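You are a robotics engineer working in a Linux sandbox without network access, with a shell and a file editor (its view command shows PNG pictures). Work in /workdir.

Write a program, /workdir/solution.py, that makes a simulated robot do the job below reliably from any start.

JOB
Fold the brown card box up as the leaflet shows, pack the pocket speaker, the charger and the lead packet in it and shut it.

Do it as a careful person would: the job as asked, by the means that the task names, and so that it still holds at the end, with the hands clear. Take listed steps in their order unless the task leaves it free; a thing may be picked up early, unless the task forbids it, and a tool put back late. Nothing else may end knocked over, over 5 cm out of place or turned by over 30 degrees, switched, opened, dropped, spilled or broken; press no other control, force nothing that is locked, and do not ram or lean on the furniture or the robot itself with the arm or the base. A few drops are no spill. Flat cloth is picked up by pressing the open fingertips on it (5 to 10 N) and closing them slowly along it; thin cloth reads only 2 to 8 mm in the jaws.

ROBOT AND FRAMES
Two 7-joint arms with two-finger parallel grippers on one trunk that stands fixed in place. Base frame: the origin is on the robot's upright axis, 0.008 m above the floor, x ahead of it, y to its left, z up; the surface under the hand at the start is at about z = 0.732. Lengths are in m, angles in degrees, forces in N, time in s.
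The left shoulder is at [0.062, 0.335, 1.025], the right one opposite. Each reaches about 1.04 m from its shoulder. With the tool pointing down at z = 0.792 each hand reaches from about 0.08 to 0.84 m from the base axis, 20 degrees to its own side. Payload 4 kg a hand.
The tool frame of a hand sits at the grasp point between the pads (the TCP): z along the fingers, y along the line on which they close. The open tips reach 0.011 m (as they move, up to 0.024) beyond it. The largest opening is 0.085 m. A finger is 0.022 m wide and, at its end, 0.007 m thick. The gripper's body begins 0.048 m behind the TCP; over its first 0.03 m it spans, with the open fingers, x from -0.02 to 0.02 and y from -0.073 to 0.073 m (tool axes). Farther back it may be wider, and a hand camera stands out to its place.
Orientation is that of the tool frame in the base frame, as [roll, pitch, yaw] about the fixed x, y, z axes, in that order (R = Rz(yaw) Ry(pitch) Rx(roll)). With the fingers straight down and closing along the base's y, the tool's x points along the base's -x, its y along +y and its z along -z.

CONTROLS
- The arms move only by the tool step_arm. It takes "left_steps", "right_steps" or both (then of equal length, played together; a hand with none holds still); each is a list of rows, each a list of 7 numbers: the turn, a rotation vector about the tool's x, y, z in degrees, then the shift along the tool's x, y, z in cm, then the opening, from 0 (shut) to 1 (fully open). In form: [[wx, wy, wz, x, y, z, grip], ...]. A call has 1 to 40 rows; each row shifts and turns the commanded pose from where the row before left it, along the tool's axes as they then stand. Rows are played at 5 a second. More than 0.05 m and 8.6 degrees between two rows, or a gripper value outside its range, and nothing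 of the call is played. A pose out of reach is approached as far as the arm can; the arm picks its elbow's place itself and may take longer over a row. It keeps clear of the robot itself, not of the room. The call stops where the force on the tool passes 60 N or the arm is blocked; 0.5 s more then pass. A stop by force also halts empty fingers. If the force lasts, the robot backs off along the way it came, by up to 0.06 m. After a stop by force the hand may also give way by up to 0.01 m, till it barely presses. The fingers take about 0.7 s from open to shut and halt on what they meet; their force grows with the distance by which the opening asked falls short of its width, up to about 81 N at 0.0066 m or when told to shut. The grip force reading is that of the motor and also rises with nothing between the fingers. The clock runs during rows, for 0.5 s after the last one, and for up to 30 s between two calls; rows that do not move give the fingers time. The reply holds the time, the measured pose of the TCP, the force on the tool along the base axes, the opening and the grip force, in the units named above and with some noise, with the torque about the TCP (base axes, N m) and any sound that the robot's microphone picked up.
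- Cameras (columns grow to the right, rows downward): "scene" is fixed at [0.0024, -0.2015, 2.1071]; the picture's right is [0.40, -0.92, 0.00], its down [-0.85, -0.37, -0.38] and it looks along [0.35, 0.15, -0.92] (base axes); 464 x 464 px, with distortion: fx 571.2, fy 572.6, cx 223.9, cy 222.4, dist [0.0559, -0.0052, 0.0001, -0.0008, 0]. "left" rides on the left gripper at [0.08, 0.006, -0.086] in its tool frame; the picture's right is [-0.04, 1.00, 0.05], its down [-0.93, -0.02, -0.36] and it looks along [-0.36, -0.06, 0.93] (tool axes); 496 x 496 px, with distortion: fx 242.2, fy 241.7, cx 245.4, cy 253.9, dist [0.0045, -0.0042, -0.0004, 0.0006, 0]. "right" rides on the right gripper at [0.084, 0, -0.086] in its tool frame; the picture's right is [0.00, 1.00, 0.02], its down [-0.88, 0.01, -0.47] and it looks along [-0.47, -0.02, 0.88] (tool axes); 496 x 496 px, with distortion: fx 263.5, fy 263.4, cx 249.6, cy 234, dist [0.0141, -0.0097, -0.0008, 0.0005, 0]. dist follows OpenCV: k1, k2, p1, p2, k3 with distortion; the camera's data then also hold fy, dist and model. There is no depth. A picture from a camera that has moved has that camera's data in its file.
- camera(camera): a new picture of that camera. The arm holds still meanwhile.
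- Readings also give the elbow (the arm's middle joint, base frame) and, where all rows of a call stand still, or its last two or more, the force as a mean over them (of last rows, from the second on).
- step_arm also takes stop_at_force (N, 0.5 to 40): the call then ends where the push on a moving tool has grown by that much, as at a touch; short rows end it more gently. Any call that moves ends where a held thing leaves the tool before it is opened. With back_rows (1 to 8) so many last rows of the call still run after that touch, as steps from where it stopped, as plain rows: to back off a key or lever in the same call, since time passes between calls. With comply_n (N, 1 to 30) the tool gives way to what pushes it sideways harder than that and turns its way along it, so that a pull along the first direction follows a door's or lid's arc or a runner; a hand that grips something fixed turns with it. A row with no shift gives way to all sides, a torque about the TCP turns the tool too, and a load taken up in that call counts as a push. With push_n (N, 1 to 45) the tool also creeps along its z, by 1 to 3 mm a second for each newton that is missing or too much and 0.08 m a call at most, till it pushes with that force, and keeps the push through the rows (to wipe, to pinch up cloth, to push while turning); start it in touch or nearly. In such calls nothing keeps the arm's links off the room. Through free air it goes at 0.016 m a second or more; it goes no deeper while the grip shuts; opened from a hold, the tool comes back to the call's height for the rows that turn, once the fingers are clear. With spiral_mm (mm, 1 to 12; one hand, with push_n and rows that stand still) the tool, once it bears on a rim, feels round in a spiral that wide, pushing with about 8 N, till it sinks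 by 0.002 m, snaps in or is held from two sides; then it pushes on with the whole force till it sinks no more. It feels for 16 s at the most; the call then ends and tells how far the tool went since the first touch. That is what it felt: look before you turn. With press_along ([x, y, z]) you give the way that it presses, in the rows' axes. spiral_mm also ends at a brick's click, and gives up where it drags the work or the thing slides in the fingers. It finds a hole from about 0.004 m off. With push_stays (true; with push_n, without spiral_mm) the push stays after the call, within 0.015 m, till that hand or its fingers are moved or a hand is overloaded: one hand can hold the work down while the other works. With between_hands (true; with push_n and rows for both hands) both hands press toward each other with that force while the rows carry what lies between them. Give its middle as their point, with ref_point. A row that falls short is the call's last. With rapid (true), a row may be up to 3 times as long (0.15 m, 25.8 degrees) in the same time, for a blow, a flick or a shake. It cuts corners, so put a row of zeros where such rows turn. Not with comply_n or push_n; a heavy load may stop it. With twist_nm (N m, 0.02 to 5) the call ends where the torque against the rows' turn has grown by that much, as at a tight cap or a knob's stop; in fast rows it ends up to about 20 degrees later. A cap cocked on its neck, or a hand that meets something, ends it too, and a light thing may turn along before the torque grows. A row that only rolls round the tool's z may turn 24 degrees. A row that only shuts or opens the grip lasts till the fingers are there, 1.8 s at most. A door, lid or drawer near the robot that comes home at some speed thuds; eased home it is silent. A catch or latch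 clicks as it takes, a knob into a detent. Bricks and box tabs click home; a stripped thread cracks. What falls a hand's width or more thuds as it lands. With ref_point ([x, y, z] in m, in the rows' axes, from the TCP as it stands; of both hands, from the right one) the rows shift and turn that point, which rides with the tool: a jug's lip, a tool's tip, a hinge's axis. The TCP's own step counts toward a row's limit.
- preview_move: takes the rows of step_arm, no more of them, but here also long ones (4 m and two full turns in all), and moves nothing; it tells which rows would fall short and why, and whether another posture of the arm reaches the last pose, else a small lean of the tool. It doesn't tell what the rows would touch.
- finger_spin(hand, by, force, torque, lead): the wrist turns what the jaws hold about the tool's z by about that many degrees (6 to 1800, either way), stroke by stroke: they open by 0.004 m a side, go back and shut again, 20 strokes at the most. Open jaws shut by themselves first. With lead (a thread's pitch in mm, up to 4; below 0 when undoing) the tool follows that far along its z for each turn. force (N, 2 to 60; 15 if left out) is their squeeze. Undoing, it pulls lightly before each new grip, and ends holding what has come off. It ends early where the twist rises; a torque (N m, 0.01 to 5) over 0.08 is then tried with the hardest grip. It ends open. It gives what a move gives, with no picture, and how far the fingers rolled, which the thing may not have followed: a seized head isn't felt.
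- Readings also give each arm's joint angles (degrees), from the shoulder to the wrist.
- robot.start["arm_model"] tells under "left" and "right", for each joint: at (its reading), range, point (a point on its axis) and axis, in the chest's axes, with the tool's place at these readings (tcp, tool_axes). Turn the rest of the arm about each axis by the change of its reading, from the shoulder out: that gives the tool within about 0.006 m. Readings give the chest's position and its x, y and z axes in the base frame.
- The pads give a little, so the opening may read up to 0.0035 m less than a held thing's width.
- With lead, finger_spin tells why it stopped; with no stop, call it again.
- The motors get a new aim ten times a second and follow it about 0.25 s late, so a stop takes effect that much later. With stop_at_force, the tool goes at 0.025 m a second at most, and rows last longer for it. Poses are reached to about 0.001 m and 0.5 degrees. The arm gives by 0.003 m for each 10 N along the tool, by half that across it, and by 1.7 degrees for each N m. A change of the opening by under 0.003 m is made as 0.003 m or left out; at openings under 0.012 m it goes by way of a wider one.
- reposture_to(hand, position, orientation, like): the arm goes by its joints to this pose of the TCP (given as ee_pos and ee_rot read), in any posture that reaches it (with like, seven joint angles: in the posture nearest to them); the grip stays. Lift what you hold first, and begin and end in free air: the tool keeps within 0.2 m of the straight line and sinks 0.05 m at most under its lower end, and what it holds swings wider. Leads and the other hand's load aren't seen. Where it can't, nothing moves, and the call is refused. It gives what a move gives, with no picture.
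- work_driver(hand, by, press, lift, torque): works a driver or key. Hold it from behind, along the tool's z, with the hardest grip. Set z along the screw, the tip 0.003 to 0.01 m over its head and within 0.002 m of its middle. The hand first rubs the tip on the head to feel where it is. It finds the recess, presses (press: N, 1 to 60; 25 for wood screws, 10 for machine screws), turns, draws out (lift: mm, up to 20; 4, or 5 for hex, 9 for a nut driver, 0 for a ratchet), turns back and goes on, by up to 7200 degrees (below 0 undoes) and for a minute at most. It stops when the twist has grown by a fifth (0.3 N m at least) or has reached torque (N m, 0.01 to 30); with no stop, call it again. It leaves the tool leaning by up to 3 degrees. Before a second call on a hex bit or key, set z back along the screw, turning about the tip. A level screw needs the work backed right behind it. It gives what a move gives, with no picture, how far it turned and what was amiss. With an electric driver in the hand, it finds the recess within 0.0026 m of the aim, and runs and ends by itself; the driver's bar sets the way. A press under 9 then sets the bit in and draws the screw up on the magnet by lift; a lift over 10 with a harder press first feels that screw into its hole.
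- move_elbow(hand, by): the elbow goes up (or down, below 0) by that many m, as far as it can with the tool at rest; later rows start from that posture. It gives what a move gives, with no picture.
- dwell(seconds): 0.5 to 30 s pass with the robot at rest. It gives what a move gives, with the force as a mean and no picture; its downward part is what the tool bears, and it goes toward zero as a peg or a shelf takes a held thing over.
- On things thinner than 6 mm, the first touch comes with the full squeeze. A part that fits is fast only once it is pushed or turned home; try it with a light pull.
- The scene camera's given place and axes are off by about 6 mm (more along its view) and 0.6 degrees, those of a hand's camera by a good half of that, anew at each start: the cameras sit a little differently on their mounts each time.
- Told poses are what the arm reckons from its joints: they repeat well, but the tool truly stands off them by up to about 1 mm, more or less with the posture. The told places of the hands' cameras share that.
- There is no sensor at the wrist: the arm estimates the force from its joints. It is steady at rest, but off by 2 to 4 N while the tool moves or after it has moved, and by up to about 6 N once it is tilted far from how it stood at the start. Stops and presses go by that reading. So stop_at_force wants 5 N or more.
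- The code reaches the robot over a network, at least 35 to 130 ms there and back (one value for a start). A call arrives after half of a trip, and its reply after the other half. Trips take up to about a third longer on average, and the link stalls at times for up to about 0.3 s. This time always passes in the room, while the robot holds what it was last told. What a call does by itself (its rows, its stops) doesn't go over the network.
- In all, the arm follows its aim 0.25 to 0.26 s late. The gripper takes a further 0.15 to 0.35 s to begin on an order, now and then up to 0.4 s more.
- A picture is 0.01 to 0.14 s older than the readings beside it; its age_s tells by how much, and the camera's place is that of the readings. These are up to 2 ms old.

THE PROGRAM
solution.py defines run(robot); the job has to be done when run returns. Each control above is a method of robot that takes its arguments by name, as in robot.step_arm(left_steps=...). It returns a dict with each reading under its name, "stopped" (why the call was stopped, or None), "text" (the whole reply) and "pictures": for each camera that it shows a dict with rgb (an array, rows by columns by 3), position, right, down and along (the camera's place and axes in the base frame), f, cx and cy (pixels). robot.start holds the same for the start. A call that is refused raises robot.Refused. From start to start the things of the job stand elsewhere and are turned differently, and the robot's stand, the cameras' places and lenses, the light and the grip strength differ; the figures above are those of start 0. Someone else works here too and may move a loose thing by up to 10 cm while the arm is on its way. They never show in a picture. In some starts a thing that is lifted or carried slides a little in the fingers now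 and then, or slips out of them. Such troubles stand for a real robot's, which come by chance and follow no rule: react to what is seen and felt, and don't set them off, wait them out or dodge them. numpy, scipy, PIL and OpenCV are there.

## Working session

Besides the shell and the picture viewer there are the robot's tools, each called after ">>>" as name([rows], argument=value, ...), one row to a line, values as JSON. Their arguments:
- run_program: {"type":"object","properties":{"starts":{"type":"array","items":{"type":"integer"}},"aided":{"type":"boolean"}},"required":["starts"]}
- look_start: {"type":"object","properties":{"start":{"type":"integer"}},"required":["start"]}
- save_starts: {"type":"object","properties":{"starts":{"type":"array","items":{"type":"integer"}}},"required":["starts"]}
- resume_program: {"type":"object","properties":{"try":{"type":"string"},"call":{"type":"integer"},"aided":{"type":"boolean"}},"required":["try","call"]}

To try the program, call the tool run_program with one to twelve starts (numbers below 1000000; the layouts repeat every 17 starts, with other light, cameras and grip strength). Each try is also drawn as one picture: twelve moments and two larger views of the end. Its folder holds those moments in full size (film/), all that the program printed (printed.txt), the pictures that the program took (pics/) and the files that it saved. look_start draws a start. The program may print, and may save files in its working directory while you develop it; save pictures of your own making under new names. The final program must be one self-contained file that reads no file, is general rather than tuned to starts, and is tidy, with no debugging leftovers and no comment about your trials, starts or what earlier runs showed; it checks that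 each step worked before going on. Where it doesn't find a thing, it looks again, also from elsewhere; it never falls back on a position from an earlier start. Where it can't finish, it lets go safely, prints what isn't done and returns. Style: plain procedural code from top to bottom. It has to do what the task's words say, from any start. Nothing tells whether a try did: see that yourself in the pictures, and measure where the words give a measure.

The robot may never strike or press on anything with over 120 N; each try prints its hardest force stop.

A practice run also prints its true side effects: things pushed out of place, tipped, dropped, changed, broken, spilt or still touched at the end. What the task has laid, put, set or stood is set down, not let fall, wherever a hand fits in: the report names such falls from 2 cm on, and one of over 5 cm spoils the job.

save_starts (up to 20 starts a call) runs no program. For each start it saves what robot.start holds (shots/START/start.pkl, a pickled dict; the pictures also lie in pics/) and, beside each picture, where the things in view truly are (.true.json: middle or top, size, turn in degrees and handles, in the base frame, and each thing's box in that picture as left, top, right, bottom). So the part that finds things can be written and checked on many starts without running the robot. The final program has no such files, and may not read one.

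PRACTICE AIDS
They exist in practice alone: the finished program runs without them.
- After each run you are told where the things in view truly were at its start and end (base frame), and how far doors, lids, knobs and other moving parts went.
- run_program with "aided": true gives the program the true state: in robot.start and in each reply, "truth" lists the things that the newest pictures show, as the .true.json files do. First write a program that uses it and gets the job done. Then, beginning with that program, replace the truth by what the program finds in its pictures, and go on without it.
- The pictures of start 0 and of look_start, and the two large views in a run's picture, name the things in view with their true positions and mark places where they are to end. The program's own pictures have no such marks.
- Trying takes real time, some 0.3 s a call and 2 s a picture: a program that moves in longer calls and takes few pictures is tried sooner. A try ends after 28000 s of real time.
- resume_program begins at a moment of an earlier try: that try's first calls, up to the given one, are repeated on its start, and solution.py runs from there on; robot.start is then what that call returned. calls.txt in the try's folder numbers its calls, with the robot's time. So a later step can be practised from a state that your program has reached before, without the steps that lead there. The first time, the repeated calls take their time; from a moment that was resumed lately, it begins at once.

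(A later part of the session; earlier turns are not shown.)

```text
truly, at the start (base frame, m): brown card box middle [0.461, 0.165, 0.738], turned -43.0 degrees; pocket speaker middle [0.535, 0.434, 0.746], turned -28.0 degrees; brown card box inside top [0.463, 0.166, 0.739], turned -43.0 degrees; charger middle [0.47, -0.052, 0.746], turned -33.0 degrees; lead packet middle [0.375, 0.472, 0.746], turned -14.0 degrees; brown card box inner wall middle [0.372, 0.07, 0.738], turned to 0.0 degrees (shut 90.0, open 0.0); brown card box wall top middle [0.389, 0.088, 0.738], turned to -0.0 degrees (shut 90.0, open 0.0); brown card box front wall middle [0.407, 0.107, 0.738], turned to -0.0 degrees (shut 90.0, open 0.0); brown card box right front ear middle [0.484, 0.03, 0.738], turned to -0.0 degrees (shut 90.0, open 0.0); brown card box left front ear middle [0.326, 0.18, 0.738], turned to -0.0 degrees (shut 90.0, open 0.0); brown card box right side middle [0.541, 0.09, 0.738], turned to 0.0 degrees (shut 90.0, open 0.0); brown card box left side middle [0.382, 0.24, 0.738], turned to 0.0 degrees (shut 90.0, open 0.0); brown card box back wall middle [0.516, 0.222, 0.738], turned to -0.0 degrees (shut 90.0, open 0.0); brown card box right back ear middle [0.595, 0.147, 0.738], turned to 0.0 degrees (shut 90.0, open 0.0); brown card box left lid wing middle [0.497, 0.345, 0.738], turned to 0.0 degrees (shut 90.0, open 0.0); brown card box left back ear middle [0.436, 0.297, 0.738], turned to 0.0 degrees (shut 90.0, open 0.0)
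truly, at the end (base frame, m): brown card box right lid wing middle [0.474, 0.082, 0.769], turned to 94.3 degrees (shut 90.0, open 0.0); brown card box left lid wing middle [0.462, 0.244, 0.769], turned to 93.3 degrees (shut 90.0, open 0.0); brown card box right side middle [0.47, 0.076, 0.761], turned to 89.7 degrees (shut 90.0, open 0.0); brown card box left side middle [0.457, 0.249, 0.761], turned to 89.5 degrees (shut 90.0, open 0.0); brown card box lid middle [0.471, 0.163, 0.785], turned to 91.1 degrees (shut 90.0, open 0.0); brown card box wall top middle [0.41, 0.159, 0.783], turned to 92.8 degrees (shut 90.0, open 0.0); brown card box back wall middle [0.521, 0.167, 0.761], turned to 87.0 degrees (shut 90.0, open 0.0); brown card box lid flap middle [0.419, 0.159, 0.768], turned to 88.1 degrees (shut 90.0, open 0.0); brown card box inner wall middle [0.414, 0.159, 0.761], turned to 86.3 degrees (shut 90.0, open 0.0); brown card box front wall middle [0.407, 0.158, 0.761], turned to 89.4 degrees (shut 90.0, open 0.0); leaflet middle [0.797, -0.127, 0.869], turned -77.0 degrees
truly, parts that move: brown card box inner wall turns from 90 (shut) to 0 (open) degrees: 0 at the start, -3.3 to 109 on the way, 86.3 at the end; brown card box wall top turns from 90 (shut) to 0 (open) degrees: -0 at the start, -0.8 to 95.9 on the way, 92.8 at the end; brown card box front wall turns from 90 (shut) to 0 (open) degrees: -0 at the start, -0 to 91.1 on the way, 89.4 at the end; brown card box right front ear turns from 90 (shut) to 0 (open) degrees: -0 at the start, -1.5 to 152.3 on the way, 89.6 at the end; brown card box left front ear turns from 90 (shut) to 0 (open) degrees: -0 at the start, -2.8 to 155.3 on the way, 89.6 at the end; brown card box right side turns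 from 90 (shut) to 0 (open) degrees: 0 at the start, -0.1 to 135 on the way, 89.7 at the end; brown card box left side turns from 90 (shut) to 0 (open) degrees: 0 at the start, 0 to 135.8 on the way, 89.5 at the end; brown card box back wall turns from 90 (shut) to 0 (open) degrees: -0 at the start, -1.2 to 90.5 on the way, 87 at the end
The box is folded, packed and shut.

start 211: the program ran to its end; ended at 811 s after 433 calls; force stops 0; side effects: none; picture: runs/098_start211/film.png
truly, at the start (base frame, m): brown card box middle [0.416, 0.137, 0.734], turned 104.0 degrees; pocket speaker middle [0.462, -0.221, 0.743], turned 131.0 degrees; brown card box inside top [0.414, 0.136, 0.735], turned 104.0 degrees; charger middle [0.247, 0.335, 0.742], turned -124.0 degrees; lead packet middle [0.462, 0.435, 0.741], turned 6.0 degrees; leaflet middle [0.658, -0.208, 0.865], turned -88.0 degrees; brown card box right front ear middle [0.469, 0.262, 0.734], turned to -0.0 degrees (shut 90.0, open 0.0); brown card box right side middle [0.389, 0.243, 0.734], turned to 0.0 degrees (shut 90.0, open 0.0); wash basket middle [0.667, -0.64, 0.772], turned -85.0 degrees; brown card box right back ear middle [0.313, 0.224, 0.734], turned to 0.0 degrees (shut 90.0, open 0.0); brown card box left side middle [0.442, 0.031, 0.734], turned to -0.0 degrees (shut 90.0, open 0.0); brown card box left back ear middle [0.365, 0.012, 0.734], turned to 0.0 degrees (shut 90.0, open 0.0)
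truly, at the end (base frame, m): brown card box middle [0.422, 0.234, 0.734], turned -104.0 degrees; brown card box inside top [0.423, 0.234, 0.735], turned -104.0 degrees; brown card box left lid wing middle [0.446, 0.313, 0.763], turned to 89.3 degrees (shut 90.0, open 0.0); brown card box left side middle [0.443, 0.318, 0.756], turned to 89.3 degrees (shut 90.0, open 0.0); brown card box right lid wing middle [0.406, 0.155, 0.763], turned to 96.2 degrees (shut 90.0, open 0.0); brown card box right back ear middle [0.459, 0.162, 0.756], turned to 89.4 degrees (shut 90.0, open 0.0); brown card box right side middle [0.4, 0.15, 0.756], turned to 89.6 degrees (shut 90.0, open 0.0); brown card box lid middle [0.429, 0.233, 0.779], turned to 91.9 degrees (shut 90.0, open 0.0); brown card box wall top middle [0.37, 0.247, 0.779], turned to 91.7 degrees (shut 90.0, open 0.0); brown card box back wall middle [0.478, 0.22, 0.756], turned to 87.1 degrees (shut 90.0, open 0.0); brown card box lid flap middle [0.378, 0.245, 0.762], turned to 87.4 degrees (shut 90.0, open 0.0); brown card box inner wall middle [0.373, 0.246, 0.756], turned to 87.4 degrees (shut 90.0, open 0.0); brown card box front wall middle [0.366, 0.248, 0.756], turned to 89.3 degrees (shut 90.0, open 0.0); leaflet middle [0.658, -0.208, 0.865], turned -88.0 degrees
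truly, parts that move: brown card box right front ear turns from 90 (shut) to 0 (open) degrees: -0 at the start, -0.4 to 152.4 on the way, 89.6 at the end; brown card box right side turns from 90 (shut) to 0 (open) degrees: 0 at the start, 0 to 134.4 on the way, 89.6 at the end; brown card box right back ear turns from 90 (shut) to 0 (open) degrees: 0 at the start, -0.4 to 151.5 on the way, 89.4 at the end; brown card box left side turns from 90 (shut) to 0 (open) degrees: -0 at the start, -0 to 135.7 on the way, 89.3 at the end; brown card box left back ear turns from 90 (shut) to 0 (open) degrees: 0 at the start, -2.6 to 151.9 on the way, 89.3 at the end; brown card box right lid wing turns from 90 (shut) to 0 (open) degrees: 0 at the start, 0 to 163.8 on the way, 96.2 at the end; brown card box front wall turns from 90 (shut) to 0 (open) degrees: -0 at the start, -0 to 91 on the way, 89.3 at the end; brown card box wall top turns from 90 (shut) to 0 (open) degrees: -0 at the start, -0.9 to 97.8 on the way, 91.7 at the end
the arm stopped: stopped in row 13 (left hand): the held thing left the tool; the commanded pose is now the measured one; trying again
The box is folded, packed and shut.

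start 212: the program ran to its end; ended at 726 s after 383 calls; force stops 0; side effects: none; picture: runs/098_start212/film.png
truly, at the start (base frame, m): brown card box middle [0.632, 0.032, 0.747], turned -98.0 degrees; pocket speaker middle [0.669, -0.266, 0.757], turned 41.0 degrees; brown card box inside top [0.634, 0.032, 0.749], turned -98.0 degrees; charger middle [0.601, 0.291, 0.755], turned -102.0 degrees; lead packet middle [0.738, 0.21, 0.754], turned -112.0 degrees; brown card box right front ear middle [0.537, -0.065, 0.747], turned to -0.0 degrees (shut 90.0, open 0.0); brown card box left front ear middle [0.565, 0.151, 0.747], turned to -0.0 degrees (shut 90.0, open 0.0); brown card box right side middle [0.618, -0.076, 0.747], turned to 0.0 degrees (shut 90.0, open 0.0); brown card box inner wall middle [0.503, 0.049, 0.747], turned to 0.0 degrees (shut 90.0, open 0.0); brown card box wall top middle [0.528, 0.046, 0.747], turned to -0.0 degrees (shut 90.0, open 0.0); brown card box left side middle [0.646, 0.141, 0.747], turned to 0.0 degrees (shut 90.0, open 0.0); brown card box front wall middle [0.553, 0.043, 0.747], turned to -0.0 degrees (shut 90.0, open 0.0); brown card box right back ear middle [0.696, -0.086, 0.747], turned to 0.0 degrees (shut 90.0, open 0.0); brown card box left back ear middle [0.724, 0.13, 0.747], turned to 0.0 degrees (shut 90.0, open 0.0); brown card box back wall middle [0.711, 0.022, 0.747], turned to -0.0 degrees (shut 90.0, open 0.0); brown card box right lid wing middle [0.774, -0.085, 0.747], turned to 0.0 degrees (shut 90.0, open 0.0)
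truly, at the end (base frame, m): brown card box middle [0.569, 0.079, 0.747], turned -83.0 degrees; brown card box inside top [0.571, 0.079, 0.749], turned -83.0 degrees; brown card box right lid wing middle [0.582, -0.001, 0.778], turned to 91.8 degrees (shut 90.0, open 0.0); brown card box left lid wing middle [0.564, 0.16, 0.778], turned to 92.5 degrees (shut 90.0, open 0.0); brown card box right side middle [0.579, -0.007, 0.77], turned to 89.8 degrees (shut 90.0, open 0.0); brown card box left side middle [0.559, 0.164, 0.77], turned to 91.7 degrees (shut 90.0, open 0.0); brown card box lid middle [0.576, 0.08, 0.794], turned to 91.4 degrees (shut 90.0, open 0.0); brown card box wall top middle [0.516, 0.073, 0.792], turned to 93.9 degrees (shut 90.0, open 0.0); brown card box back wall middle [0.626, 0.086, 0.77], turned to 87.1 degrees (shut 90.0, open 0.0); brown card box lid flap middle [0.524, 0.074, 0.777], turned to 87.8 degrees (shut 90.0, open 0.0); brown card box inner wall middle [0.52, 0.074, 0.77], turned to 85.2 degrees (shut 90.0, open 0.0); brown card box front wall middle [0.512, 0.073, 0.77], turned to 89.4 degrees (shut 90.0, open 0.0)
truly, parts that move: brown card box right front ear turns from 90 (shut) to 0 (open) degrees: -0 at the start, -2.1 to 152.8 on the way, 89.6 at the end; brown card box left front ear turns from 90 (shut) to 0 (open) degrees: -0 at the start, -2.7 to 155.1 on the way, 89.6 at the end; brown card box right side turns from 90 (shut) to 0 (open) degrees: 0 at the start, 0 to 135.4 on the way, 89.8 at the end; brown card box inner wall turns from 90 (shut) to 0 (open) degrees: 0 at the start, -9.6 to 107.4 on the way, 85.2 at the end; brown card box wall top turns from 90 (shut) to 0 (open) degrees: -0 at the start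, -0.3 to 98.2 on the way, 93.9 at the end; brown card box left side turns from 90 (shut) to 0 (open) degrees: 0 at the start, 0 to 135.7 on the way, 91.7 at the end; brown card box front wall turns from 90 (shut) to 0 (open) degrees: -0 at the start, -0.1 to 91.3 on the way, 89.4 at the end; brown card box right back ear turns from 90 (shut) to 0 (open) degrees: 0 at the start, -2.1 to 150.4 on the way, 89.4 at the end
The box is folded, packed and shut.

start 213: the program ran to its end; ended at 814 s after 441 calls; force stops 0; side effects: none; picture: runs/098_start213/film.png
truly, at the start (base frame, m): brown card box middle [0.514, 0.035, 0.751], turned 69.0 degrees; pocket speaker middle [0.702, 0.226, 0.76], turned 81.0 degrees; brown card box inside top [0.513, 0.035, 0.753], turned 69.0 degrees; charger middle [0.362, -0.13, 0.759], turned 53.0 degrees; lead packet middle [0.47, 0.225, 0.759], turned -51.0 degrees; brown card box right back ear middle [0.481, 0.165, 0.751], turned to 0.0 degrees (shut 90.0, open 0.0); brown card box right lid wing middle [0.405, 0.183, 0.751], turned to 0.0 degrees (shut 90.0, open 0.0); brown card box right side middle [0.554, 0.136, 0.751], turned to 0.0 degrees (shut 90.0, open 0.0); brown card box back wall middle [0.441, 0.064, 0.751], turned to -0.0 degrees (shut 90.0, open 0.0); brown card box left side middle [0.475, -0.067, 0.751], turned to 0.0 degrees (shut 90.0, open 0.0); brown card box lid middle [0.372, 0.091, 0.751], turned to -0.0 degrees (shut 90.0, open 0.0); brown card box right front ear middle [0.63, 0.106, 0.751], turned to -0.0 degrees (shut 90.0, open 0.0); brown card box left back ear middle [0.401, -0.038, 0.751], turned to 0.0 degrees (shut 90.0, open 0.0); brown card box left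 front ear middle [0.551, -0.097, 0.751], turned to -0.0 degrees (shut 90.0, open 0.0); brown card box lid flap middle [0.307, 0.116, 0.751], turned to 0.0 degrees (shut 90.0, open 0.0); brown card box left lid wing middle [0.334, 0.0, 0.751], turned to 0.0 degrees (shut 90.0, open 0.0)
truly, at the end (base frame, m): brown card box right lid wing middle [0.472, 0.011, 0.782], turned to 94.9 degrees (shut 90.0, open 0.0); brown card box left lid wing middle [0.463, 0.172, 0.782], turned to 92.6 degrees (shut 90.0, open 0.0); brown card box right side middle [0.468, 0.004, 0.774], turned to 89.7 degrees (shut 90.0, open 0.0); brown card box left side middle [0.458, 0.177, 0.774], turned to 89.7 degrees (shut 90.0, open 0.0); brown card box lid middle [0.471, 0.091, 0.798], turned to 91.5 degrees (shut 90.0, open 0.0); brown card box wall top middle [0.41, 0.088, 0.796], turned to 93.1 degrees (shut 90.0, open 0.0); brown card box back wall middle [0.521, 0.094, 0.774], turned to 87.1 degrees (shut 90.0, open 0.0); brown card box lid flap middle [0.418, 0.088, 0.781], turned to 87.8 degrees (shut 90.0, open 0.0); brown card box inner wall middle [0.414, 0.088, 0.774], turned to 86.0 degrees (shut 90.0, open 0.0); brown card box front wall middle [0.407, 0.088, 0.774], turned to 89.4 degrees (shut 90.0, open 0.0); leaflet middle [0.708, -0.376, 0.883], turned -95.0 degrees
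truly, parts that move: brown card box right back ear turns from 90 (shut) to 0 (open) degrees: 0 at the start, -1.5 to 148.9 on the way, 89.3 at the end; brown card box right lid wing turns from 90 (shut) to 0 (open) degrees: 0 at the start, 0 to 162.4 on the way, 94.9 at the end; brown card box right side turns from 90 (shut) to 0 (open) degrees: 0 at the start, 0 to 135 on the way, 89.7 at the end; brown card box back wall turns from 90 (shut) to 0 (open) degrees: -0 at the start, -0.4 to 90.5 on the way, 87.1 at the end; brown card box left side turns from 90 (shut) to 0 (open) degrees: 0 at the start, 0 to 136.6 on the way, 89.7 at the end; brown card box lid turns from 90 (shut) to 0 (open) degrees: -0 at the start, -0.2 to 91.5 on the way, 91.5 at the end; brown card box right front ear turns from 90 (shut) to 0 (open) degrees: -0 at the start, -1.5 to 152 on the way, 89.6 at the end; brown card box left back ear turns from 90 (shut) to 0 (open) degrees: 0 at the start, -4.4 to 153 on the way, 89.3 at the end
The box is folded, packed and shut.

start 214: the program ran to its end; ended at 797 s after 434 calls; force stops 0; side effects: none; picture: runs/098_start214/film.png
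truly, at the start (base frame, m): brown card box middle [0.487, 0.029, 0.744], turned 1.0 degrees; pocket speaker middle [0.512, 0.335, 0.752], turned -23.0 degrees; brown card box inside top [0.487, 0.031, 0.745], turned 1.0 degrees; charger middle [0.645, 0.251, 0.752], turned -104.0 degrees; lead packet middle [0.448, -0.256, 0.751], turned 144.0 degrees; brown card box lid flap middle [0.483, 0.252, 0.744], turned to 0.0 degrees (shut 90.0, open 0.0); brown card box lid middle [0.485, 0.182, 0.744], turned to -0.0 degrees (shut 90.0, open 0.0); brown card box right lid wing middle [0.583, 0.186, 0.744], turned to 0.0 degrees (shut 90.0, open 0.0); brown card box inner wall middle [0.489, -0.102, 0.744], turned to 0.0 degrees (shut 90.0, open 0.0); brown card box left lid wing middle [0.386, 0.183, 0.744], turned to 0.0 degrees (shut 90.0, open 0.0); leaflet middle [0.662, -0.358, 0.875], turned -96.0 degrees; brown card box wall top middle [0.489, -0.076, 0.744], turned to -0.0 degrees (shut 90.0, open 0.0); brown card box front wall middle [0.488, -0.05, 0.744], turned to -0.0 degrees (shut 90.0, open 0.0); brown card box back wall middle [0.486, 0.108, 0.744], turned to -0.0 degrees (shut 90.0, open 0.0); brown card box right front ear middle [0.597, -0.051, 0.744], turned to -0.0 degrees (shut 90.0, open 0.0); brown card box right back ear middle [0.595, 0.109, 0.744], turned to 0.0 degrees (shut 90.0, open 0.0)
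truly, at the end (base frame, m): brown card box middle [0.483, 0.158, 0.744], turned -90.0 degrees; brown card box inside top [0.485, 0.158, 0.745], turned -90.0 degrees; brown card box right lid wing middle [0.488, 0.078, 0.772], turned to 95.7 degrees (shut 90.0, open 0.0); brown card box left lid wing middle [0.488, 0.24, 0.772], turned to 89.8 degrees (shut 90.0, open 0.0); brown card box right side middle [0.483, 0.072, 0.766], turned to 89.7 degrees (shut 90.0, open 0.0); brown card box left side middle [0.483, 0.245, 0.766], turned to 89.7 degrees (shut 90.0, open 0.0); brown card box lid middle [0.49, 0.158, 0.788], turned to 93.3 degrees (shut 90.0, open 0.0); brown card box wall top middle [0.43, 0.158, 0.789], turned to 93.8 degrees (shut 90.0, open 0.0); brown card box back wall middle [0.541, 0.158, 0.766], turned to 87.2 degrees (shut 90.0, open 0.0); brown card box lid flap middle [0.438, 0.158, 0.77], turned to 86.2 degrees (shut 90.0, open 0.0); brown card box inner wall middle [0.434, 0.158, 0.766], turned to 85.3 degrees (shut 90.0, open 0.0); brown card box front wall middle [0.427, 0.158, 0.766], turned to 89.4 degrees (shut 90.0, open 0.0); leaflet middle [0.662, -0.358, 0.875], turned -96.0 degrees
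truly, parts that move: brown card box lid flap turns from 90 (shut) to 0 (open) degrees: 0 at the start, -1.2 to 117.9 on the way, 86.2 at the end; brown card box lid turns from 90 (shut) to 0 (open) degrees: -0 at the start, -0 to 93.3 on the way, 93.3 at the end; brown card box right lid wing turns from 90 (shut) to 0 (open) degrees: 0 at the start, 0 to 162.8 on the way, 95.7 at the end; brown card box inner wall turns from 90 (shut) to 0 (open) degrees: 0 at the start, -5.7 to 108.3 on the way, 85.3 at the end; brown card box left lid wing turns from 90 (shut) to 0 (open) degrees: 0 at the start, -0.1 to 153.2 on the way, 89.8 at the end; brown card box wall top turns from 90 (shut) to 0 (open) degrees: -0 at the start, -0.3 to 97.8 on the way, 93.8 at the end; brown card box front wall turns from 90 (shut) to 0 (open) degrees: -0 at the start, -0 to 91.4 on the way, 89.4 at the end; brown card box back wall turns from 90 (shut) to 0 (open) degrees: -0 at the start, -0.5 to 90.5 on the way, 87.2 at the end
the arm stopped: stopped in row 4 (left hand): the held thing left the tool; the commanded pose is now the measured one; trying again
The box is folded, packed and shut.

start 215: the program ran to its end; ended at 715 s after 366 calls; force stops 0; side effects: none; picture: runs/098_start215/film.png
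truly, at the start (base frame, m): brown card box middle [0.436, 0.179, 0.733], turned -179.0 degrees; pocket speaker middle [0.32, 0.449, 0.741], turned 99.0 degrees; brown card box inside top [0.436, 0.177, 0.734], turned -179.0 degrees; charger middle [0.416, 0.492, 0.742], turned 25.0 degrees; lead packet middle [0.571, -0.105, 0.741], turned 8.0 degrees; brown card box right lid wing middle [0.341, 0.021, 0.733], turned to 0.0 degrees (shut 90.0, open 0.0); brown card box lid middle [0.439, 0.026, 0.733], turned to -0.0 degrees (shut 90.0, open 0.0); brown card box lid flap middle [0.441, -0.044, 0.733], turned to 0.0 degrees (shut 90.0, open 0.0); brown card box right back ear middle [0.329, 0.098, 0.733], turned to 0.0 degrees (shut 90.0, open 0.0); brown card box back wall middle [0.438, 0.1, 0.733], turned to -0.0 degrees (shut 90.0, open 0.0); brown card box left lid wing middle [0.538, 0.025, 0.733], turned to 0.0 degrees (shut 90.0, open 0.0); brown card box right side middle [0.327, 0.176, 0.733], turned to 0.0 degrees (shut 90.0, open 0.0); brown card box left back ear middle [0.547, 0.103, 0.733], turned to 0.0 degrees (shut 90.0, open 0.0); brown card box left side middle [0.545, 0.181, 0.733], turned to 0.0 degrees (shut 90.0, open 0.0); brown card box right front ear middle [0.325, 0.258, 0.733], turned to -0.0 degrees (shut 90.0, open 0.0); brown card box front wall middle [0.434, 0.258, 0.733], turned to -0.0 degrees (shut 90.0, open 0.0)
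truly, at the end (base frame, m): brown card box middle [0.444, 0.235, 0.733], turned -93.0 degrees; brown card box inside top [0.446, 0.235, 0.734], turned -93.0 degrees; brown card box left lid wing middle [0.453, 0.316, 0.762], turned to 92.4 degrees (shut 90.0, open 0.0); brown card box right lid wing middle [0.444, 0.155, 0.763], turned to 96.8 degrees (shut 90.0, open 0.0); brown card box left side middle [0.449, 0.321, 0.756], turned to 89.7 degrees (shut 90.0, open 0.0); brown card box right side middle [0.44, 0.148, 0.756], turned to 89.7 degrees (shut 90.0, open 0.0); brown card box lid middle [0.452, 0.235, 0.779], turned to 92.2 degrees (shut 90.0, open 0.0); brown card box wall top middle [0.391, 0.238, 0.778], turned to 93.9 degrees (shut 90.0, open 0.0); brown card box back wall middle [0.502, 0.232, 0.756], turned to 87.2 degrees (shut 90.0, open 0.0); brown card box lid flap middle [0.399, 0.237, 0.761], turned to 87.2 degrees (shut 90.0, open 0.0); brown card box inner wall middle [0.395, 0.238, 0.755], turned to 85.2 degrees (shut 90.0, open 0.0); brown card box front wall middle [0.388, 0.238, 0.756], turned to 89.4 degrees (shut 90.0, open 0.0); leaflet middle [0.781, -0.116, 0.864], turned -78.0 degrees
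truly, parts that move: brown card box right lid wing turns from 90 (shut) to 0 (open) degrees: 0 at the start, 0 to 165 on the way, 96.8 at the end; brown card box lid turns from 90 (shut) to 0 (open) degrees: -0 at the start, -0.6 to 92.2 on the way, 92.2 at the end; brown card box lid flap turns from 90 (shut) to 0 (open) degrees: 0 at the start, -1 to 117.8 on the way, 87.2 at the end; brown card box right back ear turns from 90 (shut) to 0 (open) degrees: 0 at the start, -1.1 to 150.5 on the way, 89.4 at the end; brown card box back wall turns from 90 (shut) to 0 (open) degrees: -0 at the start, -0.4 to 90.5 on the way, 87.2 at the end; brown card box left lid wing turns from 90 (shut) to 0 (open) degrees: 0 at the start, -0.2 to 157.6 on the way, 92.4 at the end; brown card box right side turns from 90 (shut) to 0 (open) degrees: 0 at the start, 0 to 134.8 on the way, 89.7 at the end; brown card box left back ear turns from 90 (shut) to 0 (open) degrees: 0 at the start, -4.3 to 153.7 on the way, 89.4 at the end
The box is folded, packed and shut.
```

```bash
cd /workdir && cmp solution.py runs/098_start204/solution.py && echo same && cp solution.py keep/solution_098.py; ls runs | tail -3; for s in 204 211 214; do echo == $s; cat runs/098_start$s/printed.txt | cut -c1-150; grep -n -i "left the\|stopp" runs/098_start$s/calls.txt | cut -c1-160 | head; tail -1 runs/098_start$s/calls.txt; done; ls runs/098_start204/film; ls runs/098_start204/pics/*.png | tail -14
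```

```text
same
098_start213
098_start214
098_start215
== 204
the arm stopped: stopped in row 4 (left hand): the held thing left the tool; the commanded pose is now the measured one; trying again
The box is folded, packed and shut.
384 746.9 s camera
== 211
the arm stopped: stopped in row 13 (left hand): the held thing left the tool; the commanded pose is now the measured one; trying again
The box is folded, packed and shut.
433 811.1 s camera
== 214
the arm stopped: stopped in row 4 (left hand): the held thing left the tool; the commanded pose is now the measured one; trying again
The box is folded, packed and shut.
434 797.0 s camera
00_0s.png
01_29s.png
02_64s.png
03_95s.png
04_123s.png
05_179s.png
06_231s.png
07_324s.png
08_404s.png
09_500s.png
10_689s.png
11_747s.png
runs/098_start204/pics/375_right.png
runs/098_start204/pics/379_right.png
runs/098_start204/pics/381_right.png
runs/098_start204/pics/401_right.png
runs/098_start204/pics/407_left.png
runs/098_start204/pics/408_right.png
runs/098_start204/pics/410_left.png
runs/098_start204/pics/411_right.png
runs/098_start204/pics/413_left.png
runs/098_start204/pics/414_right.png
runs/098_start204/pics/418_left.png
runs/098_start204/pics/419_right.png
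runs/098_start204/pics/432_left.png
runs/098_start204/pics/433_right.png
```

View /workdir/runs/098_start211/film.png

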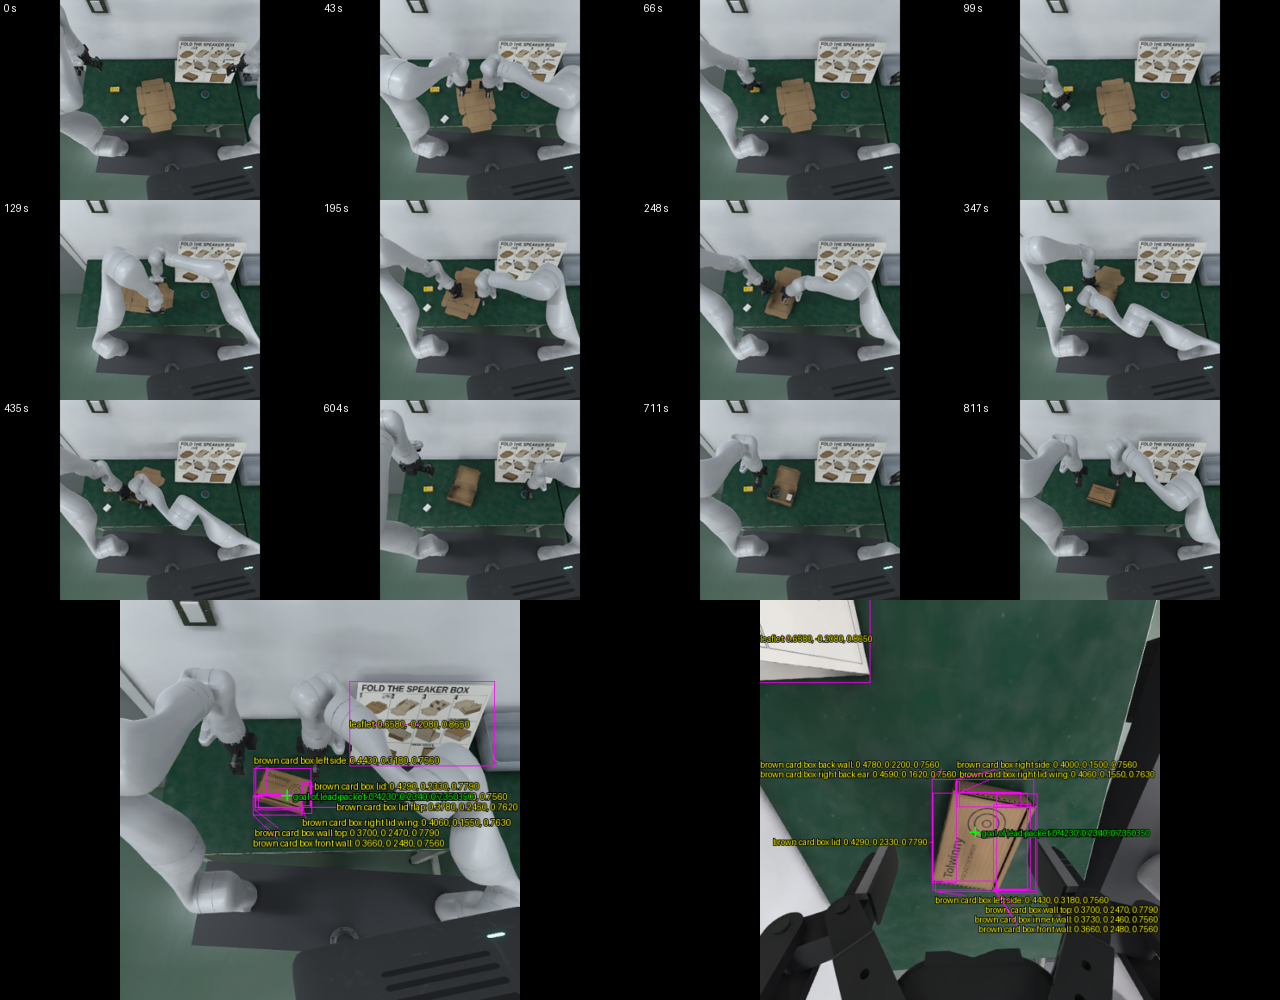

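```bash
cd /workdir && cat > tmp/ends.py <<'E'
import sys,glob,cv2,numpy as np
ims=[]
for d in sorted(glob.glob(f'/workdir/runs/{sys.argv[1]}_*')):
    fs=sorted(glob.glob(d+'/pics/*_right.png'),key=lambda f:int(f.split('/')[-1].split('_')[0]))
    for f in (fs[-4],fs[-1]):
        im=cv2.imread(f)[150:430,110:390]; im=cv2.convertScaleAbs(cv2.resize(im,(250,250)),alpha=1.35)
        cv2.putText(im,d.split('start')[-1],(4,18),0,0.6,(255,255,255),2); ims.append(im)
ims+=[ims[0]*0]*(-len(ims)%6)
cv2.imwrite('/workdir/tmp/b.png',np.vstack([np.hstack(ims[k:k+6]) for k in range(0,len(ims),6)]))
E
python3 tmp/ends.py 098
```

```text
(no output)
```

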